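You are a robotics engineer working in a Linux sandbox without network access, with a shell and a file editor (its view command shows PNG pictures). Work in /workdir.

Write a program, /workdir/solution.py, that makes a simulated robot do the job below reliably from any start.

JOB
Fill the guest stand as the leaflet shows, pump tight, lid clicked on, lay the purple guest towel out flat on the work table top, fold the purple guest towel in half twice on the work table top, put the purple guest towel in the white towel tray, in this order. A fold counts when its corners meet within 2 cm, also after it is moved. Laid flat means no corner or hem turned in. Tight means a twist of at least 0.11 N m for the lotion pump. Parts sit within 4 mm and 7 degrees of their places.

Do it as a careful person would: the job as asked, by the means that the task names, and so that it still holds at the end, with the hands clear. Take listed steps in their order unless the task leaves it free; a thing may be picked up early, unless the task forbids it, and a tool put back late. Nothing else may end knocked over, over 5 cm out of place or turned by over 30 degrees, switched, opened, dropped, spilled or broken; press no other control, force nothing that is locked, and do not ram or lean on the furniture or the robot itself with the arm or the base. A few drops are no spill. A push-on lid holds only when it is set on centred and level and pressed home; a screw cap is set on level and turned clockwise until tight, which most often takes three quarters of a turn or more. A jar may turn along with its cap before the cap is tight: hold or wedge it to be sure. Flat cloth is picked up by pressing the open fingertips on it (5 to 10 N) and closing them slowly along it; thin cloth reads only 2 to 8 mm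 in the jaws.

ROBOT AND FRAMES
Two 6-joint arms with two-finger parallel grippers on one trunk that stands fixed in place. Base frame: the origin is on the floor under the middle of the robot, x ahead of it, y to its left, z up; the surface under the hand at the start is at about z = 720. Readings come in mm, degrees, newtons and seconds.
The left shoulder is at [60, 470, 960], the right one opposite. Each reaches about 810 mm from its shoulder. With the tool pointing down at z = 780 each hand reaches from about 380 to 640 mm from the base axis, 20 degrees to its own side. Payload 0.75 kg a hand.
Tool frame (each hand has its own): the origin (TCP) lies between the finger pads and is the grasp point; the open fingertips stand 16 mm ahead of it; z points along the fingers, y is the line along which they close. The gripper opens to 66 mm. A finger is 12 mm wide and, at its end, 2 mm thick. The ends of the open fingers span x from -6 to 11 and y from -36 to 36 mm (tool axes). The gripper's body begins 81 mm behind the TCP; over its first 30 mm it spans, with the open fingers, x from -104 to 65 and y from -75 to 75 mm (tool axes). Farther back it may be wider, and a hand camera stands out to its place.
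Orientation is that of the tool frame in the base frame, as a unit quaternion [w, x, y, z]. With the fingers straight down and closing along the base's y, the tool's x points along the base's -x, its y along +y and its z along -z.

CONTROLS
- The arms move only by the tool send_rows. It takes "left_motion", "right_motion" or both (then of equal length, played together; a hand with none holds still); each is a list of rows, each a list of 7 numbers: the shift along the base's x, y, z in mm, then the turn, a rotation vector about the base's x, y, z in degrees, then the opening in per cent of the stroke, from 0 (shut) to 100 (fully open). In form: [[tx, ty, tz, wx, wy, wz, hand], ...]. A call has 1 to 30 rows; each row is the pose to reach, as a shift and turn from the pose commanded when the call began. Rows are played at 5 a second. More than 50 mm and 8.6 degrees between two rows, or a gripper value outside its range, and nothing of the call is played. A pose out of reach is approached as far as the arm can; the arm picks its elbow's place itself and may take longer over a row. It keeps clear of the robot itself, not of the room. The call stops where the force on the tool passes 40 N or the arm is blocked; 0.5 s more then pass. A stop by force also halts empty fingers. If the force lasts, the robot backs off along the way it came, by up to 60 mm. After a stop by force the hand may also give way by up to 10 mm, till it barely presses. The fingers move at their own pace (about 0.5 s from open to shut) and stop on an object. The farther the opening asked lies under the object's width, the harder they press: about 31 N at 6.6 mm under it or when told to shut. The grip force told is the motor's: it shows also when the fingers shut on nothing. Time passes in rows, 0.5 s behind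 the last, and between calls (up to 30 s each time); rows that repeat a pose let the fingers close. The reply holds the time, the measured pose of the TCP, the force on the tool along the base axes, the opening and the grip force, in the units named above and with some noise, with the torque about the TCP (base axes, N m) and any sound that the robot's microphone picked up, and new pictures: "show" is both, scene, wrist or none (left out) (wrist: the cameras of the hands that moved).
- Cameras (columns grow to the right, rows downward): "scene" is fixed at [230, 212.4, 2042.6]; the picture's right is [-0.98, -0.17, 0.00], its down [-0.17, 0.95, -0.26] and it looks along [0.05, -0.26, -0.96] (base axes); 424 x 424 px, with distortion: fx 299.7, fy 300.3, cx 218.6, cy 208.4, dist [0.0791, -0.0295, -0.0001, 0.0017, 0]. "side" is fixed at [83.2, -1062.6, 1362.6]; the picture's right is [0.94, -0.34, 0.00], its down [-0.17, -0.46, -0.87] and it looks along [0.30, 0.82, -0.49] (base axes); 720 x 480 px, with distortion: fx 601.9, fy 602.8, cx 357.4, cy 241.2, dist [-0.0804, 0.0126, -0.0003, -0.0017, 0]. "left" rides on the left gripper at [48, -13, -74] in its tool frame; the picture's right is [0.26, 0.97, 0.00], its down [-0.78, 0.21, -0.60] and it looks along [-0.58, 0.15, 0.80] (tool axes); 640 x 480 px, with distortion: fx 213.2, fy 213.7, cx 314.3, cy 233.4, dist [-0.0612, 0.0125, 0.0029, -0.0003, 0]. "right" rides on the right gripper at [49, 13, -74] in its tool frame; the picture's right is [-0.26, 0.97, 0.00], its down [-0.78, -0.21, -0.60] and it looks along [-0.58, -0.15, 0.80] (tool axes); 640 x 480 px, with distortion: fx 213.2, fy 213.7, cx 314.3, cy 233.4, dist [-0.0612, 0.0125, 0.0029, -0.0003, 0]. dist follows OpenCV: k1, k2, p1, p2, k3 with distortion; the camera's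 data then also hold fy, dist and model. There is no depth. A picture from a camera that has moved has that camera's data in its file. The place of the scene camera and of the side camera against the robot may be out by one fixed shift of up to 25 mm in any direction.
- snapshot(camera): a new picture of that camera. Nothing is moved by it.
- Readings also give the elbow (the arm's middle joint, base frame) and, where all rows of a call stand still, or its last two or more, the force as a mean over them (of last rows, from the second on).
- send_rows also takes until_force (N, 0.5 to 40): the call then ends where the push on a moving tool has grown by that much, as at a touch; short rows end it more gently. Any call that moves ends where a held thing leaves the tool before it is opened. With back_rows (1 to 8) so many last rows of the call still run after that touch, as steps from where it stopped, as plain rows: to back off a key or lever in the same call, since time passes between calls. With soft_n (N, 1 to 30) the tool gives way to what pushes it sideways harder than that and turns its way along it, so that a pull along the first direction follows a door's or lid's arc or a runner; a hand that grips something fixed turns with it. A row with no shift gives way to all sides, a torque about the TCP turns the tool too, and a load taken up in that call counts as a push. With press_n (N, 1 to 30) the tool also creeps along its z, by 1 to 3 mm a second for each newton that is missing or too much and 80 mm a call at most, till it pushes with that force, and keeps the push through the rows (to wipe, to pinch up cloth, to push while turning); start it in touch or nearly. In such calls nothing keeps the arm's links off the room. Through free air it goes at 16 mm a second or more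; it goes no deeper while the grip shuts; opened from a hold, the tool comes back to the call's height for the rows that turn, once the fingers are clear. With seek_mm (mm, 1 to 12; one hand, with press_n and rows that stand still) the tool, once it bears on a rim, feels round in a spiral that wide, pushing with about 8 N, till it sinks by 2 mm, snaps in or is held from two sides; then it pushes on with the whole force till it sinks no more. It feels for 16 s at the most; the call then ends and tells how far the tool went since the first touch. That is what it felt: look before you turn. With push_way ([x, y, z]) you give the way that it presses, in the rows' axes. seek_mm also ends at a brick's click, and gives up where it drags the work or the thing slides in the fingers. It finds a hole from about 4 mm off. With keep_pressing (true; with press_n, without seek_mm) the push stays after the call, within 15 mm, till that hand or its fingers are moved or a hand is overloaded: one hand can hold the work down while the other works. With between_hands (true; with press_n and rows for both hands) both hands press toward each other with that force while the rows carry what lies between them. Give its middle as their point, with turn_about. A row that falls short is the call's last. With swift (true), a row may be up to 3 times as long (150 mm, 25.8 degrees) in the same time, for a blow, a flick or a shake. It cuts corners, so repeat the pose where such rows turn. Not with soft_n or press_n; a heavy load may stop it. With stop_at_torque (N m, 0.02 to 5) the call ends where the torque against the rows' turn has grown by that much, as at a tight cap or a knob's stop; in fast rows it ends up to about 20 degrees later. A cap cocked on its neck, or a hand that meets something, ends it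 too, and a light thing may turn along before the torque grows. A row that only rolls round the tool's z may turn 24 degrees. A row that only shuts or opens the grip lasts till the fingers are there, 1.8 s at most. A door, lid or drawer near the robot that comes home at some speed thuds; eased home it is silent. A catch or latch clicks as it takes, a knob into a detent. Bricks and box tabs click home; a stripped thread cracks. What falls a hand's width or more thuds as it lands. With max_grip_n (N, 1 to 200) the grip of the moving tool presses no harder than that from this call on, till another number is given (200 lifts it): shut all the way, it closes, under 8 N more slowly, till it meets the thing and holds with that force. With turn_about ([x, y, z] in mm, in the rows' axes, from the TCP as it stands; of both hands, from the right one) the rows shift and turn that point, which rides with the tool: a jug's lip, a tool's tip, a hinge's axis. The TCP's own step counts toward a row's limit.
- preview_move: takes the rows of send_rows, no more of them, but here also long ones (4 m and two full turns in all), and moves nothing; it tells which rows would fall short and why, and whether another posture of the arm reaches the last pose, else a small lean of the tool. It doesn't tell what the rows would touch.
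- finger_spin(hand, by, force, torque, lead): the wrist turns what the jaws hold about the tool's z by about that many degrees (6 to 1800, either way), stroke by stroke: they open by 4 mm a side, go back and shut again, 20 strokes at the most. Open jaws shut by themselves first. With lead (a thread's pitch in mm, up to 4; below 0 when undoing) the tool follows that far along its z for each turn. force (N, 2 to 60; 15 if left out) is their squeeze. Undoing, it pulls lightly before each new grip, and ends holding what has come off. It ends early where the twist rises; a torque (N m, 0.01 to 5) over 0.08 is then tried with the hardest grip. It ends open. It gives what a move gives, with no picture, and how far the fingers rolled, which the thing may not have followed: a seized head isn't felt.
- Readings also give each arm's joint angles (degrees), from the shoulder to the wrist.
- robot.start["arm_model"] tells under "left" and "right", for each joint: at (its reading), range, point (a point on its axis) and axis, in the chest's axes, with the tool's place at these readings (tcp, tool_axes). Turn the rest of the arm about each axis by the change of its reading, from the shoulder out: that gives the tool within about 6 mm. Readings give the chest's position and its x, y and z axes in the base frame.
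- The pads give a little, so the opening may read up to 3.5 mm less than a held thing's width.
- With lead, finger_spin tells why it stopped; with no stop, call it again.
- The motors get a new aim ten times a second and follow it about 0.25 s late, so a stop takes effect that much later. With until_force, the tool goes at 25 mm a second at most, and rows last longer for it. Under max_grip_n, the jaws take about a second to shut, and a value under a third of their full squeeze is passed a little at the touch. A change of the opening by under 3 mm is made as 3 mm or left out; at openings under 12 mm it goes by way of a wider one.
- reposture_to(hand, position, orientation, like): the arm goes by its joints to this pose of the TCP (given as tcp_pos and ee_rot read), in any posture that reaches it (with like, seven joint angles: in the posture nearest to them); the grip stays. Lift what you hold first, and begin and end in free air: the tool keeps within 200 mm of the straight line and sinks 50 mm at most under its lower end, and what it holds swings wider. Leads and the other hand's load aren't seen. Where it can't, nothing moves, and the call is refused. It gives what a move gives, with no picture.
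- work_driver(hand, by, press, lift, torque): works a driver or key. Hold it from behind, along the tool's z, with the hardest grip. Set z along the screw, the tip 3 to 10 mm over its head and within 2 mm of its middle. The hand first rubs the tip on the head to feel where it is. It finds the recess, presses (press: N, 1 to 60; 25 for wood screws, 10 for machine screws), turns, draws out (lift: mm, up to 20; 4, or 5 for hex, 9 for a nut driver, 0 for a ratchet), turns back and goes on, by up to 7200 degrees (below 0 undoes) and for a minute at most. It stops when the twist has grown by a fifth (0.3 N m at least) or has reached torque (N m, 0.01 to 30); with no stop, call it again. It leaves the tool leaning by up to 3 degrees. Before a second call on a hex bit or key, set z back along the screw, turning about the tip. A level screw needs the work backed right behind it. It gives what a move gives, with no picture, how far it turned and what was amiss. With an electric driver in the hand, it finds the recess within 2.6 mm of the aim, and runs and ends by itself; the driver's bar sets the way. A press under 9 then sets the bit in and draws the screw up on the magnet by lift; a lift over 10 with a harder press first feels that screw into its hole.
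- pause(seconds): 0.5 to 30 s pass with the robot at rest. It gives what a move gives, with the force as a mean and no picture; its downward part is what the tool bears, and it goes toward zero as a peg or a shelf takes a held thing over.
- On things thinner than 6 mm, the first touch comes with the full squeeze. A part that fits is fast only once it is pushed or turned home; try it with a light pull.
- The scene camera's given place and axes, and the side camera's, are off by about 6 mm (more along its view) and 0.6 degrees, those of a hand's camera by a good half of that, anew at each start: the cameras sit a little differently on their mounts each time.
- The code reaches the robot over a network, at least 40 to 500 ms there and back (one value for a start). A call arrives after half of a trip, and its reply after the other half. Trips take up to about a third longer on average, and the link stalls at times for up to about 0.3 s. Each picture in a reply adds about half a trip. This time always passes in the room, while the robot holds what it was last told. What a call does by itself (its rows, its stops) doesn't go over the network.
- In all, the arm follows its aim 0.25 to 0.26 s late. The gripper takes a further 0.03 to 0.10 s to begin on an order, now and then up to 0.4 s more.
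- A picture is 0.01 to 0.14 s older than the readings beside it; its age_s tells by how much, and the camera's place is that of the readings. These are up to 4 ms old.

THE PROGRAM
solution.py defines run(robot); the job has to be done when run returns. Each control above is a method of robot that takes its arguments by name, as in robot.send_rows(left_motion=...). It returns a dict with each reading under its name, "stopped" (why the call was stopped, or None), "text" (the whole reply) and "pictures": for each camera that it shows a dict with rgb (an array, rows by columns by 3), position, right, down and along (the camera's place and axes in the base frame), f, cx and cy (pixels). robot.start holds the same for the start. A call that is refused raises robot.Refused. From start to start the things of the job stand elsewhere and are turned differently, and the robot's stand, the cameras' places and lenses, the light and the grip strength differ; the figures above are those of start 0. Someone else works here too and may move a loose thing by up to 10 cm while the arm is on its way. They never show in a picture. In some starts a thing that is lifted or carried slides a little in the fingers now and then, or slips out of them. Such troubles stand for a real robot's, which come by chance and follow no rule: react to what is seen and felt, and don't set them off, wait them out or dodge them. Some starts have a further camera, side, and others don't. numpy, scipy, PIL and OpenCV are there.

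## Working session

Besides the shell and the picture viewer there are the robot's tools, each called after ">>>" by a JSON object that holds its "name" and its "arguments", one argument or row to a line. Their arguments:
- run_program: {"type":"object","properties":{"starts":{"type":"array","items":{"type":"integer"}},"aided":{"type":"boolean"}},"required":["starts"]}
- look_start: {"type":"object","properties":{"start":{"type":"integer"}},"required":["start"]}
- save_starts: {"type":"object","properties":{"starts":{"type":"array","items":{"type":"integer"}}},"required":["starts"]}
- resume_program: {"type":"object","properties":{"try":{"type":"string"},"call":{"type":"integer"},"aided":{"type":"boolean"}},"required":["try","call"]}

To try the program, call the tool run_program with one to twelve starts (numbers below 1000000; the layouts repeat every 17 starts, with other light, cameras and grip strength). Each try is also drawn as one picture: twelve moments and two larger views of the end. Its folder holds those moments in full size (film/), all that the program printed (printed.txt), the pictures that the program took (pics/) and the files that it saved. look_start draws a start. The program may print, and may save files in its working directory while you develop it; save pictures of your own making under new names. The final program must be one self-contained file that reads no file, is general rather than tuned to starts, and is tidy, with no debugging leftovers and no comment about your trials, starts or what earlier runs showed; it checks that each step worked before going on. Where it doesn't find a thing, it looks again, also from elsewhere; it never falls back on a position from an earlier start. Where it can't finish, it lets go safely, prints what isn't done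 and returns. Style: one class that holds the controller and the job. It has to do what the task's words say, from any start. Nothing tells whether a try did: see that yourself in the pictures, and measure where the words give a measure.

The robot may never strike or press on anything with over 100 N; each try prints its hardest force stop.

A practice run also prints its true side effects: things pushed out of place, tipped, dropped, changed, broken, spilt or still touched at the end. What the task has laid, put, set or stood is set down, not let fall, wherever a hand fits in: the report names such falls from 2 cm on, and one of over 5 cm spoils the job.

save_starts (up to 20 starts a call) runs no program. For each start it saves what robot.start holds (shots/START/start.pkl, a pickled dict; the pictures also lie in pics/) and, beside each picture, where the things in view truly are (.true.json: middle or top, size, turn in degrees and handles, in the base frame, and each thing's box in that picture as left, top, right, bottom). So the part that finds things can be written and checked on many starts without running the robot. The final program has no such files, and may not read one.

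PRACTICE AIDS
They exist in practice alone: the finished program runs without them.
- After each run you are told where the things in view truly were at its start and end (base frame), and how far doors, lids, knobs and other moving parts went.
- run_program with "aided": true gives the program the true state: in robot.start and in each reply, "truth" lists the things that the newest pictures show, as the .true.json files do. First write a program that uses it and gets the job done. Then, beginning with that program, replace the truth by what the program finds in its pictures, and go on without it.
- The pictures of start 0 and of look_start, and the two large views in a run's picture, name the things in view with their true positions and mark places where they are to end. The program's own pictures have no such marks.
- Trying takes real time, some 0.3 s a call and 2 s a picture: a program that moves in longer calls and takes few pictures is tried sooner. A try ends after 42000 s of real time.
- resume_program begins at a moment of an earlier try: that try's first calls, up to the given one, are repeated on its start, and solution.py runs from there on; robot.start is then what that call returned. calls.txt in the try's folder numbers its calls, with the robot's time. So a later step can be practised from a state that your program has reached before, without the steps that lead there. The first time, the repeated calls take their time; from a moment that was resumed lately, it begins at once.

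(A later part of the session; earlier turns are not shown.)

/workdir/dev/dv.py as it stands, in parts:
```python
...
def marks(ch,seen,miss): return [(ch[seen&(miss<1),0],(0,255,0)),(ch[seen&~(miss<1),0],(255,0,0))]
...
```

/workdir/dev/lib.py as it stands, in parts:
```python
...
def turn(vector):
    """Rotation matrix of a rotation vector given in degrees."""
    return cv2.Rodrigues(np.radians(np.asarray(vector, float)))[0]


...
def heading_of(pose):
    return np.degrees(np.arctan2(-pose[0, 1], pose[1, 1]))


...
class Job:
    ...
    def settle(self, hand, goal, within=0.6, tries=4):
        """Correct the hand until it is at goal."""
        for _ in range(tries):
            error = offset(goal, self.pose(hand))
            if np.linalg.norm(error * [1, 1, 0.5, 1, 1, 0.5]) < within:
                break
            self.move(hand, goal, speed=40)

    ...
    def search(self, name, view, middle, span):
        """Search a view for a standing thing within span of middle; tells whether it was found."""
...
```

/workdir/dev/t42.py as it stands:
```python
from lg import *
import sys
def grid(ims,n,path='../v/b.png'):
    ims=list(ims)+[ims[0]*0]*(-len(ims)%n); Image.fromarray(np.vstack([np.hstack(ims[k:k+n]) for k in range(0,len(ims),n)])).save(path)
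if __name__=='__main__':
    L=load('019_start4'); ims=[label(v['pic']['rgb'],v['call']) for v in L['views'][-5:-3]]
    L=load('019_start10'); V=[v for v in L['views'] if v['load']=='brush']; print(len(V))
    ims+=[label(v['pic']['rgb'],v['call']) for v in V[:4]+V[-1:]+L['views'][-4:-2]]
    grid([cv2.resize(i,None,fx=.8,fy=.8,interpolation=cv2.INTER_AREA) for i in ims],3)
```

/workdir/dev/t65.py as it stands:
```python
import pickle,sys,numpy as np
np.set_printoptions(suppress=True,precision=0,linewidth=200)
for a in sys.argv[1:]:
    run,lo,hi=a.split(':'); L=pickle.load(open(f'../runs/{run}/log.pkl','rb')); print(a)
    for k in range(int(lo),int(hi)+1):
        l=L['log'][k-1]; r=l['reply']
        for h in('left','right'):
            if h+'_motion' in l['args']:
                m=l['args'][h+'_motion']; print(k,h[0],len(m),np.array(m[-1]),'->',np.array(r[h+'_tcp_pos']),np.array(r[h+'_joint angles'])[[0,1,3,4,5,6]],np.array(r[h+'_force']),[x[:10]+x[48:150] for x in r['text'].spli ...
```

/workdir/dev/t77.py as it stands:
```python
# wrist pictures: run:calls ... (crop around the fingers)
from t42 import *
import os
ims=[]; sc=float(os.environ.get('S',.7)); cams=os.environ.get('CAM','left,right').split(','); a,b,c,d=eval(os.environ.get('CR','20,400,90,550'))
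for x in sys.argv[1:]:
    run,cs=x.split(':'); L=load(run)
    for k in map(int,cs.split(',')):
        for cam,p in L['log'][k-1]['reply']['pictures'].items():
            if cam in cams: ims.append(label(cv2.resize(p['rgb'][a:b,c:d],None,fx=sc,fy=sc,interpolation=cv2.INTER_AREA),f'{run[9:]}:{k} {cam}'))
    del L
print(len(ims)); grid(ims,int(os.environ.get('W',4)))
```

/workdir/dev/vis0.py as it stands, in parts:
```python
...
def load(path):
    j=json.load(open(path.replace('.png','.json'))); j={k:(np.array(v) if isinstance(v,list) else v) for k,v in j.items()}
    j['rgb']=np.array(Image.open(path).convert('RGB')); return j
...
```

View /workdir/v/b.png

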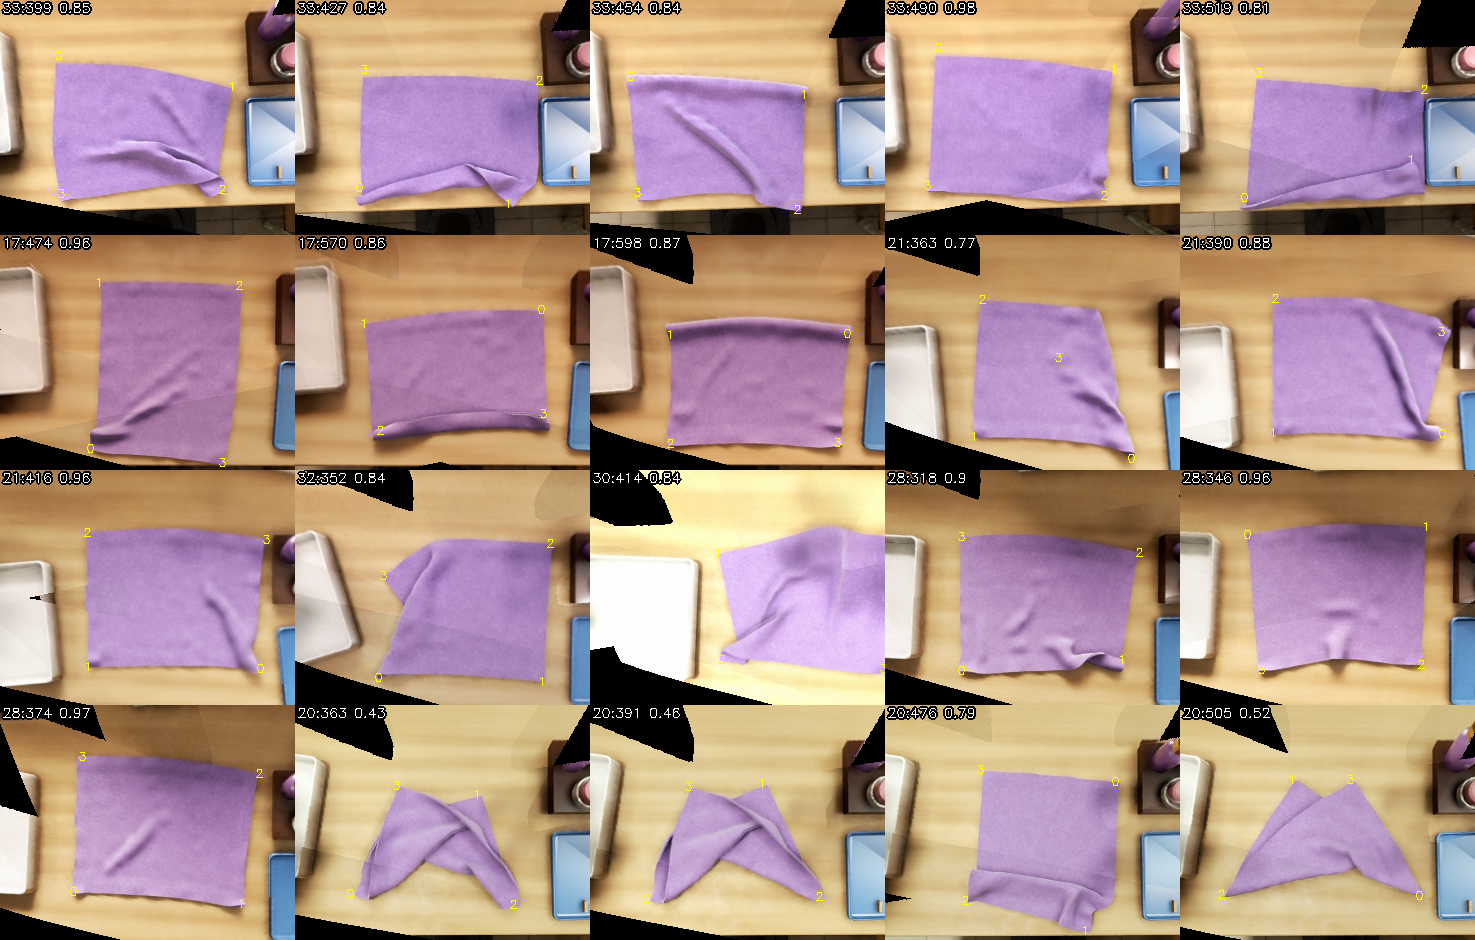

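```bash
cd /workdir/dev
cat > t82.py <<'EOF'
# tray trace, in the hand's frame: u toward the crease, v away from the robot
from lib import *
import pickle,sys,re,glob
np.set_printoptions(suppress=True,precision=0,linewidth=220)
for d in sorted(glob.glob('../runs/%s_*'%sys.argv[1])):
    txt=open(d+'/log.txt').read(); m=re.findall(r'FOLDED SPREAD \S+ (\d+)',txt); e=re.search(r'TRAY SPREAD \S+ (\d+)',txt)
    if not e: continue
    L=pickle.load(open(d+'/log.pkl','rb')); print(d[-7:]); first=None
    for k in range(int(m[-1]),int(e.group(1))):
        r=L['log'][k-1]['reply']; t=[t for t in r.get('truth') or [] if t['name'].startswith('purple')]
        if not t or 'left_tcp_pos' not in r or not r['pictures']: continue
        c=np.array(t[0]['own_corners']); w,x,y,z=r['left_ee_rot']; h=heading_of(Rotation.from_quat([x,y,z,w]).as_matrix())
        if first is None: first=o=np.argsort(c[:,2])
        print(' ',k,'tcp',np.array(r['left_tcp_pos']),'h %.0f'%h,'gap',r['left_opening'],'F',np.array(r['left_force']),(c[o[0]]-r['left_tcp_pos'])@turn([0,0,h]),*((c[o[1:]]-c[o[0]])@turn([0,0,h])))
EOF
python t82.py 053; CAM=left S=0.75 W=5 CR=60,420,120,520 python t77.py 053_start21:484,489,491,501,503 053_start19:199,204,206,208,210 053_start32:420,425,427,429,432
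```

```text
start19
  202 tcp [314.  20. 744.] h 8 gap 45.4 F [ 0. -2. 10.] [ -60. -170.  -17.] [-0.  5.  5.] [-8.  2. 17.] [-9. 20. 18.]
  204 tcp [318.  18. 767.] h 9 gap 6.1 F [-0. -1. -2.] [ -69. -156.  -40.] [-0.  5.  5.] [-8.  2. 17.] [-12.  30.  17.]
  207 tcp [390. 308. 753.] h 33 gap 5.9 F [-0.  2.  7.] [-105. -135.  -22.] [0. 4. 5.] [-5.  3. 17.] [-5. 34. 17.]
  210 tcp [393. 307. 859.] h 33 gap 45.5 F [-1.  1. -2.] [-110. -146. -128.] [1. 4. 5.] [-5.  3. 17.] [-5. 34. 17.]
start21
  487 tcp [362.  28. 748.] h 2 gap 45.6 F [-3.  5.  7.] [ -80. -153.  -21.] [-9. -2.  2.] [ 5. -7.  3.] [-7.  4. 16.]
  489 tcp [362.  28. 766.] h 2 gap 3.7 F [-1.  2. -1.] [ -80. -150.  -38.] [-9. -2.  2.] [ 5. -7.  3.] [-8. 13. 13.]
  494 tcp [ 370.   26. 1008.] h 6 gap 66.0 F [-3.  5. -2.] [ -98. -127. -280.] [-9. -2.  2.] [ 4. -7.  3.] [-9. 22. 15.]
  495 tcp [ 294.  -18. 1002.] h 5 gap 66.0 F [-1.  1. -2.] [ -16.  -91. -274.] [-9. -2.  2.] [ 4. -7.  3.] [-9. 22. 15.]
  497 tcp [359.  64. 886.] h 3 gap 66.0 F [ 2. -2. -0.] [ -82. -170. -158.] [-9. -3.  2.] [ 5. -7.  3.] [-10.  22.  15.]
  499 tcp [362.  47. 748.] h -2 gap 45.6 F [-0. -1.  4.] [ -72. -159.  -20.] [-9. -2.  2.] [ 5. -7.  3.] [-12.  22.  15.]
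  501 tcp [362.  47. 767.] h -2 gap 4.1 F [ 1. -1. -1.] [ -70. -154.  -39.] [-8. -2.  3.] [ 5. -7.  3.] [-18.  35.  15.]
  506 tcp [ 364.   26. 1008.] h 5 gap 66.0 F [ 3. -5.  3.] [ -89. -123. -280.] [-8. -1.  3.] [ 4. -7.  3.] [-15.  43.  12.]
  507 tcp [ 291.   -5. 1004.] h 6 gap 66.0 F [-1.  2. -3.] [ -14. -100. -276.] [-8. -1.  3.] [ 4. -7.  3.] [-15.  43.  12.]
  509 tcp [359.  76. 886.] h 2 gap 66.0 F [ 3. -3. -0.] [ -77. -178. -158.] [-8. -2.  3.] [ 5. -7.  3.] [-18.  42.  12.]
  511 tcp [373.  48. 750.] h -12 gap 47.6 F [-4.  6.  5.] [ -54. -167.  -22.] [-7. -5.  3.] [ 7. -7.  3.] [-25.  37.  12.]
  513 tcp [372.  48. 768.] h -12 gap 4.1 F [ 2. -1. -1.] [ -54. -160.  -40.] [-7. -4.  3.] [ 5. -6.  3.] [-25.  39.  12.]
  518 tcp [ 360.   29. 1007.] h 6 gap 66.0 F [ 3. -4.  2.] [ -85. -119. -279.] [-8. -1.  3.] [ 3. -7.  3.] [-13.  44.  12.]
  519 tcp [ 301.  -16. 1000.] h 5 gap 66.0 F [-1.  4. -2.] [ -21.  -80. -272.] [-8. -1.  3.] [ 3. -7.  3.] [-13.  44.  12.]
  521 tcp [370.  78. 887.] h -2 gap 66.0 F [-0. -1. -1.] [ -77. -179. -159.] [-8. -2.  3.] [ 4. -7.  3.] [-19.  42.  12.]
  523 tcp [378.  51. 749.] h -15 gap 45.2 F [-1.  1.  6.] [ -51. -166.  -21.] [-7. -4.  3.] [ 6. -7.  3.] [-26.  38.  12.]
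  525 tcp [375.  50. 765.] h -14 gap 6.8 F [-2.  3. -1.] [ -49. -157.  -37.] [-6. -4.  4.] [ 6. -6.  3.] [-26.  43.  12.]
  528 tcp [352. 329. 766.] h 12 gap 6.5 F [-1.  1.  1.] [ -65. -150.  -33.] [ 7. -1. 10.] [ 7. -1.  4.] [-19.  49.   7.]
  531 tcp [356. 326. 860.] h 13 gap 46.2 F [ 5. -3. -2.] [ -68. -162. -127.] [ 6. -0. 10.] [ 6. -0.  4.] [-20.  47.   8.]
start23
  408 tcp [388.  35. 747.] h -3 gap 45.6 F [ 6. -6.  5.] [ -80. -146.  -23.] [-0.  3.  5.] [  2. -18.   5.] [-5. -8. 18.]
  410 tcp [389.  30. 774.] h -4 gap 9.2 F [ 3. -3. -0.] [ -80. -133.  -50.] [-1.  3.  5.] [  1. -18.   5.] [-6. -7. 19.]
  413 tcp [472. 377. 752.] h -10 gap 9.2 F [-5.  3.  8.] [ -86. -136.  -22.] [-4.  5.  4.] [ -1. -13.   7.] [-9. -1. 16.]
  416 tcp [469. 373. 859.] h -9 gap 46.2 F [-1.  1. -1.] [ -83. -144. -129.] [-4.  4.  4.] [ -1. -14.   7.] [-9. -1. 15.]
start27
  416 tcp [368.  39. 747.] h -6 gap 45.4 F [-0.  1.  4.] [ -60. -171.  -23.] [10.  3. 10.] [-6. 22. 12.] [-10.  27.  27.]
  418 tcp [368.  34. 766.] h -6 gap 8.2 F [ 5. -9. -2.] [ -62. -156.  -42.] [11.  2. 10.] [-5. 24. 12.] [-7. 29. 26.]
  421 tcp [463. 325. 764.] h 16 gap 8.0 F [-3.  3.  1.] [ -86. -139.  -35.] [12. -1. 11.] [ 1. 23. 10.] [-6. 35. 24.]
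  424 tcp [470. 327. 862.] h 17 gap 45.8 F [ 0.  0. -2.] [ -98. -150. -133.] [12. -2. 11.] [ 2. 23. 10.] [-4. 36. 24.]
start28
  450 tcp [359.  41. 744.] h -4 gap 44.4 F [-3.  5.  9.] [ -75. -166.  -20.] [ 3. -2. 13.] [ 8.  8. 14.] [18. -4. 20.]
  452 tcp [359.  38. 762.] h -4 gap 8.4 F [ 0. -1. -2.] [ -73. -155.  -37.] [ 4. -3. 13.] [10.  7. 13.] [21.  2. 18.]
  455 tcp [379. 378. 760.] h -7 gap 8.4 F [2. 1. 1.] [ -58. -155.  -32.] [ 9. -5. 13.] [14.  7. 13.] [24.  3. 19.]
  458 tcp [382. 376. 860.] h -8 gap 45.8 F [ 1. -0. -2.] [ -56. -170. -131.] [ 9. -5. 12.] [15.  7. 12.] [25.  3. 18.]
start30
  488 tcp [359. -41. 747.] h -7 gap 45.9 F [ 4. -7.  3.] [ -66. -163.  -23.] [-8. 24.  9.] [ 9.  7. 10.] [ 7. 19. 13.]
  490 tcp [359. -42. 770.] h -8 gap 8.2 F [ 5. -9. -1.] [ -63. -153.  -46.] [-8. 27.  8.] [ 9.  8. 10.] [ 6. 20. 13.]
  492 tcp [360. 217. 766.] h -3 gap 8.2 F [-0.  0. -1.] [ -78. -141.  -37.] [-6. 29.  3.] [15.  3. 11.] [14. 18. 13.]
  495 tcp [368. 213. 864.] h -2 gap 45.5 F [ 2. -1. -1.] [ -89. -156. -135.] [-4. 30.  3.] [16.  3. 11.] [16. 17. 13.]
start32
  424 tcp [355.  28. 747.] h -1 gap 47.2 F [ 4. -6.  3.] [ -53. -162.  -24.] [-1. -4.  7.] [-13.   5.  11.] [-10.  12.  25.]
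  426 tcp [357.  26. 773.] h -1 gap 9.2 F [-3.  3. -2.] [ -55. -151.  -50.] [-1. -4.  7.] [-11.   9.  12.] [-8. 17. 25.]
  429 tcp [373. 334. 763.] h 14 gap 9.2 F [ 1. -0. -1.] [ -68. -149.  -35.] [0. 0. 8.] [-7. 18. 12.] [-7. 25. 25.]
  432 tcp [381. 330. 862.] h 17 gap 46.2 F [ 1. -1. -1.] [ -79. -158. -134.] [-0. -1.  8.] [-5. 17. 12.] [-6. 24. 25.]
9
```

View /workdir/v/b.png

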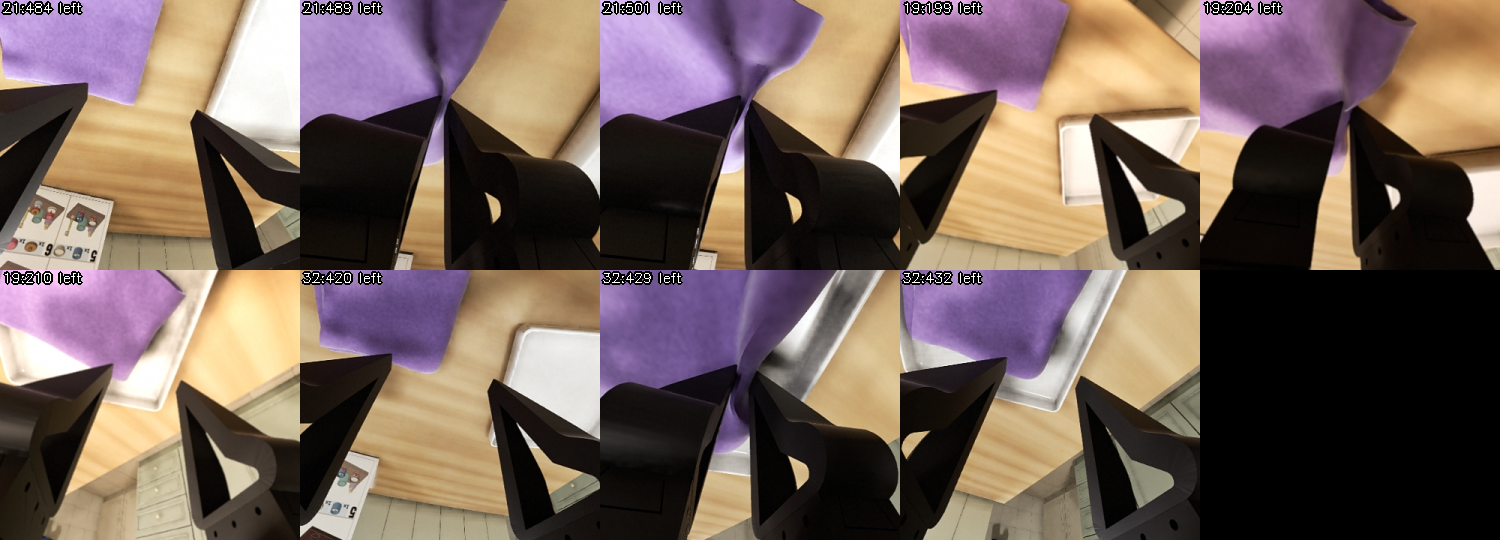

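```bash
cd /workdir/dev && python t65.py 053_start33:445:449 053_start33:535:538 053_start25:557:560 053_start25:584:587 053_start31:474:476 053_start25:533:535| cut -c1-230; grep -n "pressed\|closed\|outline\|span\|STOP" ../runs/053_start33/log.txt | sed -n 18,62p | cut -c1-190
```

```text
053_start33:445:449
446 l 16 [-174.  -12. -117.   12.   30.   -2.    0.] -> [464. 153. 888.] [ 39.  33.  75.  -2.  68. -53.] [ 8. -6. -2.] 
446 r 16 [-160.   56. -165.   -5.   36.   10.    0.] -> [ 495. -139.  866.] [ 37.  42.  64.   0.  71. -57.] [10.  8. -1.] 
447 l 15 [-152.   -3. -146.    3.    5.    0.    0.] -> [310. 154. 747.] [ 52.  34. 107.  -1.  41. -40.] [-2.  3. -1.] 
447 r 15 [-130.   38. -165.   -1.    5.   -1.    0.] -> [ 393. -104.  738.] [ 47.  44.  87.   2.  44. -44.] [ 6. -4. 27.] 
448 l 28 [-4. -5.  1. -0. -1. -1. 45.] -> [303. 150. 750.] [ 53.  32. 108.  -2.  40. -38.] [-1.  2. -0.] 
448 r 28 [-96. -38. -13.  -7.   1.   4.  45.] -> [ 311. -118.  740.] [ 55.  36. 103.  -3.  38. -35.] [ 0. -1.  6.] ['stopped in tool passed its limit at 42 N (the readings are from after the stop); the commanded pose is now the m'
449 l 12 [ 2. -1. -3.  0.  0. -0. 45.] -> [306. 150. 745.] [ 53.  34. 107.  -2.  40. -39.] [ 4. -4. -3.] 
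449 r 12 [ -9. -34.   1.  -3.   1.   2.  45.] -> [ 300. -152.  742.] [ 54.  33. 109.  -5.  38. -38.] [-2. -3.  1.] 
053_start33:535:538
535 l 10 [15. 18. -4.  1.  0.  4.  0.] -> [ 448.  168. 1075.] [ 39.  31.  41.  -2. 108. -13.] [  7. -10.   4.] 
535 r 10 [ 45.  18. -17.  -2.  -2. -10.   0.] -> [ 454. -177. 1085.] [ 38.  34.  34.  -2. 114. -14.] [ 8. 12.  5.] 
537 l 17 [204.   5. -77.  -1. -34. -39.   0.] -> [ 461.  166. 1067.] [ 38.  33.  40.  -3. 106. -16.] [-9.  1. -4.] 
537 r 17 [213. -24. -49.  -7. -36.  33.   0.] -> [ 463. -179. 1095.] [ 37.  44.  14.  -2. 125. -17.] [-3.  5. -2.] ['right hande arm can: row 2 (row 2: joint 5 at its end (1 is at the shoulder); short by 12.0 mm and 2.0 degrees)']
538 l 17 [189.   4. -71.  -1. -32. -37.   0.] -> [652. 166. 985.] [ 28.  46.  39.  -4.  62. -61.] [ 7. -9.  2.] 
538 r 17 [199. -13. -72.  -4. -37.  29.   0.] -> [ 664. -184. 1004.] [ 29.  48.  32. -14.  67. -50.] [13. 12.  3.] 
053_start25:557:560
558 l 16 [-147.  -29. -175.   13.   31.   -9.    0.] -> [469.  53. 875.] [ 46.  45.  57.  -1.  68. -43.] [ 11. -11.  -1.] 
558 r 16 [-189.    3. -125.   -7.   18.    4.    0.] -> [ 444. -249.  892.] [ 31.  23.  91.  -3.  67. -56.] [ 8.  5. -0.] 
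559 l 16 [-144.  -40. -178.    3.    9.   -1.    0.] -> [367.  18. 747.] [ 55.  50.  73.   2.  50. -34.] [-4.  6.  5.] ['stopped intool passed its limit at 45 N (the readings are from after the stop); the commanded pose is now the
559 r 16 [-158.   -5. -156.    0.    1.    1.    0.] -> [ 285. -257.  745.] [ 45.  24. 129.  -4.  29. -42.] [ 0. -1. -2.] 
560 l 10 [-93.  33. -18.   3.   2.  -0.   0.] -> [289.  45. 745.] [ 61.  41.  92.   1.  40. -27.] [ 4. -1. 14.] 
560 r 10 [-1. 25.  3.  1.  0.  1.  0.] -> [ 285. -234.  748.] [ 48.  25. 125.  -3.  32. -40.] [-0. -0. -2.] 
053_start25:584:587
584 l 8 [ 29. -16.   3.   3.  -2.   1.   0.] -> [ 410.   76. 1080.] [ 48.  35.  35.  -0. 103.   2.] [ 1. -7.  0.] 
584 r 8 [  5. -13.   6.  -1.   0.  -1.   0.] -> [ 420. -247. 1072.] [ 33.  15.  69.  -3.  99. -16.] [-1.  4. -2.] 
586 l 17 [205.  -5. -35.   7. -38. -33.   0.] -> [ 611.   69. 1039.] [ 39.  55.  14. -12.  74. -44.] [ 1. -3.  0.] ['left hand  arm can: row 16 (row 16: the arm is stretched; short by 7.0 mm and 1.0 degrees)']
586 r 17 [205.   5. -57.  -2. -20.  40.   0.] -> [ 630. -243. 1007.] [ 23.  45.  33.  -5.  83. -64.] [-14.  -3.  -4.] 
587 l 6 [  8.   2. -32.  -0.   4.  -8.   0.] -> [ 615.   71. 1019.] [ 38.  55.  17. -10.  72. -46.] [-7.  3. -2.] ['left hand  arm can: row 2 (row 2: the arm is stretched; short by 11.0 mm and 1.0 degrees)']
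587 r 6 [ -9.   3. -12.   1.   1.   2.   0.] -> [ 627. -242.  998.] [ 23.  44.  37.  -5.  80. -64.] [18.  8.  4.] 
053_start31:474:476
474 l 16 [-159.   -5. -165.   16.   31.   -5.    0.] -> [461.  96. 857.] [ 44.  44.  61.  -4.  72. -48.] [  9. -10.  -2.] 
474 r 16 [-192.   22. -123.   -7.   20.    1.    0.] -> [ 434. -218.  883.] [ 34.  24.  91.  -0.  64. -54.] [ 8.  4. -2.] 
475 l 15 [-140.  -18. -159.    2.    6.   -2.    0.] -> [349.  78. 737.] [ 54.  45.  85.  -2.  49. -37.] [ 8.  2. 27.] 
475 r 15 [-151.    6. -141.   -1.    1.   -1.    0.] -> [ 280. -214.  749.] [ 50.  26. 123.  -2.  31. -35.] [-1. -0. -1.] 
476 l 22 [-70.  28.  -1.   3.   2.  -1.  45.] -> [274.  91. 738.] [ 61.  38.  99.  -2.  43. -33.] [ 9. -6. 22.] ["left hand  arm can: row 22 (row 22: the arm would meet the robot's body; short by 3.0 mm and 1.0 degrees)"]
476 r 22 [ 5. 14. -2.  1.  0.  2. 45.] -> [ 284. -199.  746.] [ 50.  27. 120.  -0.  32. -39.] [-0.  1. -1.] 
053_start25:533:535
533 l 15 [-144.  -43. -152.   -0.    5.   -1.    0.] -> [343.  26. 743.] [ 56.  47.  80.   4.  45. -35.] [ 6.  6. 28.] 
533 r 15 [-154.    7. -134.    1.    2.    1.    0.] -> [ 282. -248.  748.] [ 46.  23. 129.  -2.  28. -44.] [ 0. -0. -0.] 
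534 l 24 [-72.  37. -10.   4.   1.   1.  45.] -> [275.  36. 742.] [ 63.  41.  93.   2.  39. -29.] [ 8. -5. 24.] ["left hand  arm can: row 19 (row 19: the arm would meet the robot's body; short by 6.0 mm and 0.0 degrees)"]
534 r 24 [-3.  5. -0. -0.  0. -1. 45.] -> [ 279. -244.  746.] [ 47.  24. 128.  -2.  30. -42.] [-3. -4.  2.] 
535 l 11 [-1. 31. -1.  4.  0.  2. 45.] -> [272.  37. 742.] [ 63.  41.  93.   3.  39. -28.] [ 9. -9. 23.] ["left hand  arm can: row 1 (row 1: the arm would meet the robot's body; short by 6.0 mm and 0.0 degrees)"]
535 r 11 [ 1.  2.  1.  0. -0.  0. 45.] -> [ 278. -244.  746.] [ 47.  24. 128.  -2.  30. -43.] [-1. -2.  2.] 
249:outline 0.85 [([278, -195], 82, 6), ([483, -203], 97, 2), ([534, 150], 90, 2), ([259, 138], 92, 2)]
251:  pressed left -95 4 [-2.1  1.5  1.6] [2.7, -0.5, 13.4]
252:  closed 4.0
253:  pressed right 76 0 [2.7 2.3 0.4] [1.0, 0.6, 14.7]
254:  closed 4.3
255:  span 336 4.6 3.7 4.3
258:outline 0.85 [([497, -226], 95, 3), ([505, 125], 99, 2), ([256, 136], 51, 15), ([246, -173], 92, 2)]
260:  pressed left -86 0 [0.1 0.3 1.1] [-3.1, 3.4, 12.6]
261:  closed 4.0
262:  pressed right 85 0 [3.9 3.4 0.9] [-0.8, -0.5, 14.2]
263:  closed 4.3
264:  span 328 7.3 3.7 4.0
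266:  STOP 448 stopped in row 27 (right hand): the force on the tool passed its limit at 42 N (the readings are from after the stop); the commanded pose is now the measured one ['stops so fa
268:outline 0.84 [([237, -164], 88, 4), ([484, -175], 88, 4), ([505, 185], 79, 8), ([259, 163], 95, 2)]
270:  pressed left -90 0 [ 1.   4.1 -1.8] [-1.4, 2.6, 6.9]
271:  closed 2.5
272:  pressed right 53 16 [1.  2.3 1.1] [-3.8, -4.1, 8.0]
273:  closed 3.7
274:  span 319 -5.1 2.5 3.7
276:  STOP 479 stopped in row 15 (right hand): the force on the tool passed its limit at 44 N (the readings are from after the stop); the commanded pose is now the measured one ['stops so fa
278:  STOP 484 None ['right hand out of reach, approached as far as the arm can: row 6 (row 6: the arm is stretched; short by 14.0 mm and 3.0 degrees)', 'stops so far: 2, the hardest at 44 N
279:outline 0.98 [([264, -183], 80, 5), ([518, -193], 93, 3), ([548, 160], 94, 3), ([278, 173], 87, 2)]
282:  pressed left -93 4 [-1.4  0.5  0.7] [-6.6, 5.8, 14.6]
283:  closed 4.0
284:  pressed right 81 0 [3.1 3.8 0.5] [-3.6, -1.4, 13.6]
285:  closed 4.3
286:  span 334 4.6 4.0 4.3
288:  STOP 512 stopped in row 15 (right hand): the force on the tool passed its limit at 48 N (the readings are from after the stop); the commanded pose is now the measured one ['stops so fa
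290:outline 0.82 [([274, -228], 98, 3), ([480, -227], 87, 5), ([503, 107], 93, 3), ([241, 133], 72, 8)]
292:  pressed left -70 12 [-1.7  3.1 -0.8] [-1.5, 1.9, 8.8]
293:  closed 2.5
294:  pressed right 94 0 [2.3 1.5 1.5] [-5.9, -3.6, 15.3]
295:  closed 4.3
296:  span 353 -3.7 2.5 4.3
298:  STOP 537 None ['right hand out of reach, approached as far as the arm can: row 2 (row 2: joint 5 at its end (1 is at the shoulder); short by 12.0 mm and 2.0 degrees)', 'stops so far: 3
299:  STOP 543 stopped in row 7 (right hand): the force on the tool passed its limit at 48 N (the readings are from after the stop); the commanded pose is now the measured one ['stops so far
301:outline 0.86 [([269, -202], 117, 3), ([449, -226], 105, 5), ([533, 93], 91, 3), ([274, 168], 84, 4)]
303:  pressed left -105 0 [ 3.5 -1.9  0.2] [0.9, -0.5, 5.1]
304:  closed 2.8
305:  STOP 563 None ['right hand out of reach, approached as far as the arm can: row 13 (row 13: the arm is stretched; short by 9.0 mm and 0.0 degrees)', 'stops so far: 4, the hardest at 48 
306:  STOP 566 None ['right hand out of reach, approached as far as the arm can: row 4 (row 4: the arm is stretched; short by 21.0 mm and 1.0 degrees)', 'stops so far: 4, the hardest at 48 N
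307:  STOP 568 None ['right hand out of reach, approached as far as the arm can: row 4 (row 4: the arm is stretched; short by 9.0 mm and 0.0 degrees)', 'stops so far: 4, the hardest at 48 N'
308:outline 0.87 [([267, -201], 107, 5), ([448, -228], 103, 4), ([533, 98], 92, 3), ([273, 171], 91, 5)]
310:  pressed left -103 16 [ 1.4 -2.   2.1] [-0.1, 0.2, 15.2]
311:  closed 4.0
```

```bash
cd /workdir/dev && python t65.py 053_start33:440:446 053_start31:471:474 053_start23:352:357| cut -c1-200
```

```text
053_start33:440:446
440 l 8 [  3.  -0. 129.   1.   2.  19.   0.] -> [516. 103. 889.] [ 40.  60.  24.  -2.  97. -32.] [ 0. -1. -2.] 
440 r 8 [-21.  -8. 129.   2.   4. -15.   0.] -> [ 474. -204.  888.] [ 33.  32.  76.  -1.  72. -41.] [-4. -2. -2.] 
441 l 14 [-71.  39. 185.  -1.  -1.  19.   0.] -> [ 450.  139. 1080.] [ 41.  42.  21.  -2. 117. -12.] [ 4. -4.  3.] 
441 r 14 [-50.  31. 184.  -1.   2. -19.   0.] -> [ 430. -170. 1071.] [ 39.  29.  47.  -0. 108. -16.] [-4. -4. -4.] 
442 l 6 [-7. 15. -8.  0.  0.  0.  0.] -> [ 438.  153. 1072.] [ 41.  32.  41.  -2. 108. -12.] [-8.  7. -6.] 
442 r 6 [19.  3.  6. -2. -4. -5.  0.] -> [ 449. -165. 1078.] [ 40.  34.  37.  -4. 111. -12.] [7. 7. 4.] 
444 l 17 [198.   8. -62.  -1. -38. -39.   0.] -> [ 632.  153. 1001.] [ 30.  39.  50.  -5.  55. -60.] [-4. -0. -2.] 
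444 r 17 [208. -23. -40.  -5. -38.  34.   0.] -> [ 649. -176. 1036.] [ 31.  40.  43. -16.  60. -51.] [-4. -0. -2.] 
446 l 16 [-174.  -12. -117.   12.   30.   -2.    0.] -> [464. 153. 888.] [ 39.  33.  75.  -2.  68. -53.] [ 8. -6. -2.] 
446 r 16 [-160.   56. -165.   -5.   36.   10.    0.] -> [ 495. -139.  866.] [ 37.  42.  64.   0.  71. -57.] [10.  8. -1.] 
053_start31:471:474
472 l 17 [203. -19. -47.   1. -37. -37.   0.] -> [ 616.   90. 1026.] [ 37.  46.  33. -11.  64. -50.] [-7.  4. -4.] 
472 r 17 [203. -16. -66.  -2. -23.  39.   0.] -> [ 624. -233. 1004.] [ 23.  41.  42.  -2.  76. -63.] [-8. -2. -4.] 
474 l 16 [-159.   -5. -165.   16.   31.   -5.    0.] -> [461.  96. 857.] [ 44.  44.  61.  -4.  72. -48.] [  9. -10.  -2.] 
474 r 16 [-192.   22. -123.   -7.   20.    1.    0.] -> [ 434. -218.  883.] [ 34.  24.  91.  -0.  64. -54.] [ 8.  4. -2.] 
053_start23:352:357
352 l 5 [ 8. -1. -1.  2.  0. -0.  0.] -> [ 430.  100. 1076.] [44. 31. 42.  1. 98. -4.] [ 5. -6.  2.] 
352 r 5 [ 7. -5. -3. -1.  1. -0.  0.] -> [ 434. -223. 1072.] [ 34.  20.  60.  -1. 102. -15.] [-0.  1. -1.] 
354 l 17 [201.  -9. -55.   0. -38. -36.   0.] -> [ 633.   94. 1014.] [ 33.  48.  33.  -0.  60. -55.] [ 8. -6.  3.] 
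354 r 17 [202.   1. -59.  -0. -28.  40.   0.] -> [ 637. -224. 1006.] [ 24.  41.  41.  -3.  72. -64.] [-2.  0. -2.] 
356 l 15 [-175.   -5. -134.   15.   28.   -0.    0.] -> [456.  93. 878.] [ 43.  38.  68.   0.  66. -45.] [10. -9. -2.] 
356 r 15 [-176.   15. -126.   -9.   26.    0.    0.] -> [ 460. -213.  882.] [ 33.  30.  81.  -0.  70. -55.] [ 9.  6. -1.] 
357 l 15 [-149.   -6. -157.    5.    7.   -0.    0.] -> [316.  90. 739.] [ 56.  40.  94.   2.  43. -34.] [ 3. -0.  9.] 
357 r 15 [-146.    8. -156.   -1.    1.    0.    0.] -> [ 320. -208.  740.] [ 45.  31. 115.  -0.  36. -42.] [ 3.  0. 10.] 
```

```bash
cd /workdir/dev && python - <<'EOF'
import pickle,numpy as np
from types import SimpleNamespace
np.set_printoptions(suppress=True,precision=1,linewidth=200)
for s in (33,31,23,25,27,32):
    M=pickle.load(open(f'../runs/053_start{s}/marks.pkl','rb')); ks=sorted(M)
    for k in [ks[4],ks[13],ks[(13+len(ks))//2],ks[-1]]:
        d=pickle.loads(M[k])[0]; print(s,k,'L',d['trail']['left'][:,0],d['trail']['left'][1:3,1],'R',d['trail']['right'][:,0],d['trail']['right'][1:3,1],d['trail']['right'][:,2]*10)
EOF
```

```text
33 69 L [0. 0. 0. 0. 0. 0.] [1.4 0.7] R [-1.2  0.7 -2.3  0.1  2.3 -1.2] [1.1 0.6] [1.9 3.8 4.4 1.1 2.3 3.4]
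33 335 L [0. 0. 0. 0. 0. 0.] [1.4 0.7] R [-6.5 -5.2 -2.1  0.2  7.5 -1.4] [1.1 0.5] [2.4 4.7 4.6 2.2 3.1 3.5]
33 508 L [-3.  -4.5  4.9  0.6 -0.4  1. ] [0.5 1.5] R [-10.  -11.7   1.2   9.9   1.6 -14.6] [1.1 0.8] [2.4 5.  4.8 2.2 3.2 3.7]
33 710 L [-4.8 -3.3 -4.  -2.4  3.7  5.5] [0.6 1.9] R [-11.2 -15.5   1.6  11.7   3.5 -21.6] [1.1 0.7] [2.5 5.  4.8 2.2 3.3 3.7]
31 59 L [0. 0. 0. 0. 0. 0.] [1.4 0.7] R [-0.   0.2 -1.4  0.2  1.7 -0.1] [0.9 0.5] [2.3 2.8 4.5 0.8 2.2 1.3]
31 271 L [0. 0. 0. 0. 0. 0.] [1.4 0.7] R [ 0.3 -0.7 -0.3 -0.2  0.2  0.4] [0.7 0.5] [2.7 4.1 5.2 1.7 2.6 2. ]
31 482 L [ 1.3 -5.1 -3.3  0.1  1.6  0.1] [1.4 1.2] R [ 0.1  0.6  1.7  0.4 -3.3  0.3] [ 1.2 -0.5] [2.7 2.9 4.9 1.7 2.8 2.2]
31 639 L [ 0.7 -8.9 -3.9 -1.1  3.3  1.6] [1.6 1.2] R [ 3.9  2.6  5.9 -1.1 -5.4  2.8] [ 1.4 -0.4] [2.7 2.7 4.6 1.8 2.8 2.2]
23 62 L [0. 0. 0. 0. 0. 0.] [1.4 0.7] R [-0.1  1.4 -1.9  0.2  1.7 -0.2] [1.3 0.5] [1.7 3.1 4.  0.9 1.8 2. ]
23 230 L [0. 0. 0. 0. 0. 0.] [1.4 0.7] R [-0.4  0.3 -1.  -0.3  1.1  0.7] [0.9 0.9] [2.  3.7 4.8 1.7 2.7 2.3]
23 353 L [ 1.3  0.2 -1.5 -2.5  1.5  1.8] [1.6 1.2] R [-1.5 -0.8 -1.9 -0.6  3.2  0.4] [1.6 0.6] [2.1 3.6 5.  1.7 2.9 2.5]
23 420 L [ 0.3 -1.8 -2.8 -3.6  2.9  0.9] [1.5 1.4] R [-3.2 -1.4 -0.   1.8  2.  -3.6] [1.5 0.8] [2.  3.5 5.5 1.7 3.  2.4]
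25 58 L [0. 0. 0. 0. 0. 0.] [1.4 0.7] R [-0.1  0.5 -1.3  0.1  1.4  0. ] [1.  0.7] [2.2 3.5 3.7 1.1 2.5 2. ]
25 237 L [0. 0. 0. 0. 0. 0.] [1.4 0.7] R [ 0.2 -0.7  0.2 -0.4 -0.4  0.5] [0.9 0.7] [2.1 3.7 4.4 1.6 2.5 2.3]
25 407 L [-1.9 -4.9 -0.2  0.   0.6 -1. ] [0.8 1.7] R [-0.1 -3.   4.3  0.9 -2.6 -0.7] [ 1.4 -0.2] [2.2 4.3 5.  1.6 2.7 2.4]
25 619 L [-0.9 -9.1 -2.3 -1.3  3.1 -1.7] [1.2 1.8] R [ 0.3 -0.4 -2.2 -0.4  2.3 -0.8] [ 1.7 -0.4] [2.5 4.5 5.5 1.9 3.1 2.5]
27 68 L [0. 0. 0. 0. 0. 0.] [1.4 0.7] R [-0.   1.  -1.6  0.8  2.2  0.1] [1.  0.6] [2.2 2.7 5.  1.5 2.1 2.6]
27 272 L [0. 0. 0. 0. 0. 0.] [1.4 0.7] R [ 0.8 -0.9 -0.1 -0.5  0.8  0.2] [0.6 1. ] [2.2 3.3 4.6 2.3 2.2 2.8]
27 372 L [ 1.   2.3 -2.8 -2.1  1.6  2.2] [0.6 1.7] R [ 1.5 -4.5  2.  -0.3 -1.2  0. ] [0.5 1.2] [2.2 2.9 4.7 2.3 2.3 3. ]
27 428 L [ 0.5  2.4 -3.7 -0.6  3.5  0. ] [0.6 1.6] R [ 0.1 -4.9  1.6  1.7  1.9 -3.9] [0.5 1.4] [2.2 2.7 4.9 2.4 2.3 2.9]
32 61 L [0. 0. 0. 0. 0. 0.] [1.4 0.7] R [ 0.  -0.1 -0.6 -0.6  1.   0.3] [0.9 0.7] [2.  2.4 4.7 1.1 2.8 2.2]
32 277 L [0. 0. 0. 0. 0. 0.] [1.4 0.7] R [ 0.3 -1.2 -0.5 -0.   0.1  0.3] [0.5 1. ] [2.1 3.5 4.7 1.9 2.5 2.5]
32 380 L [-0.8  1.3  0.3  0.7 -0.  -1.7] [0.9 0.1] R [-0.2  5.  -5.8  0.5  2.7 -2.2] [0.5 1.8] [1.9 4.1 3.8 1.9 2.3 2.6]
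32 436 L [-0.8  0.9  0.8  1.8 -0.5 -2.8] [ 1.3 -0.5] R [-0.2  5.1 -4.9  0.7  2.1 -1.8] [0.5 1.7] [1.9 3.7 3.6 1.9 2.3 2.7]
```

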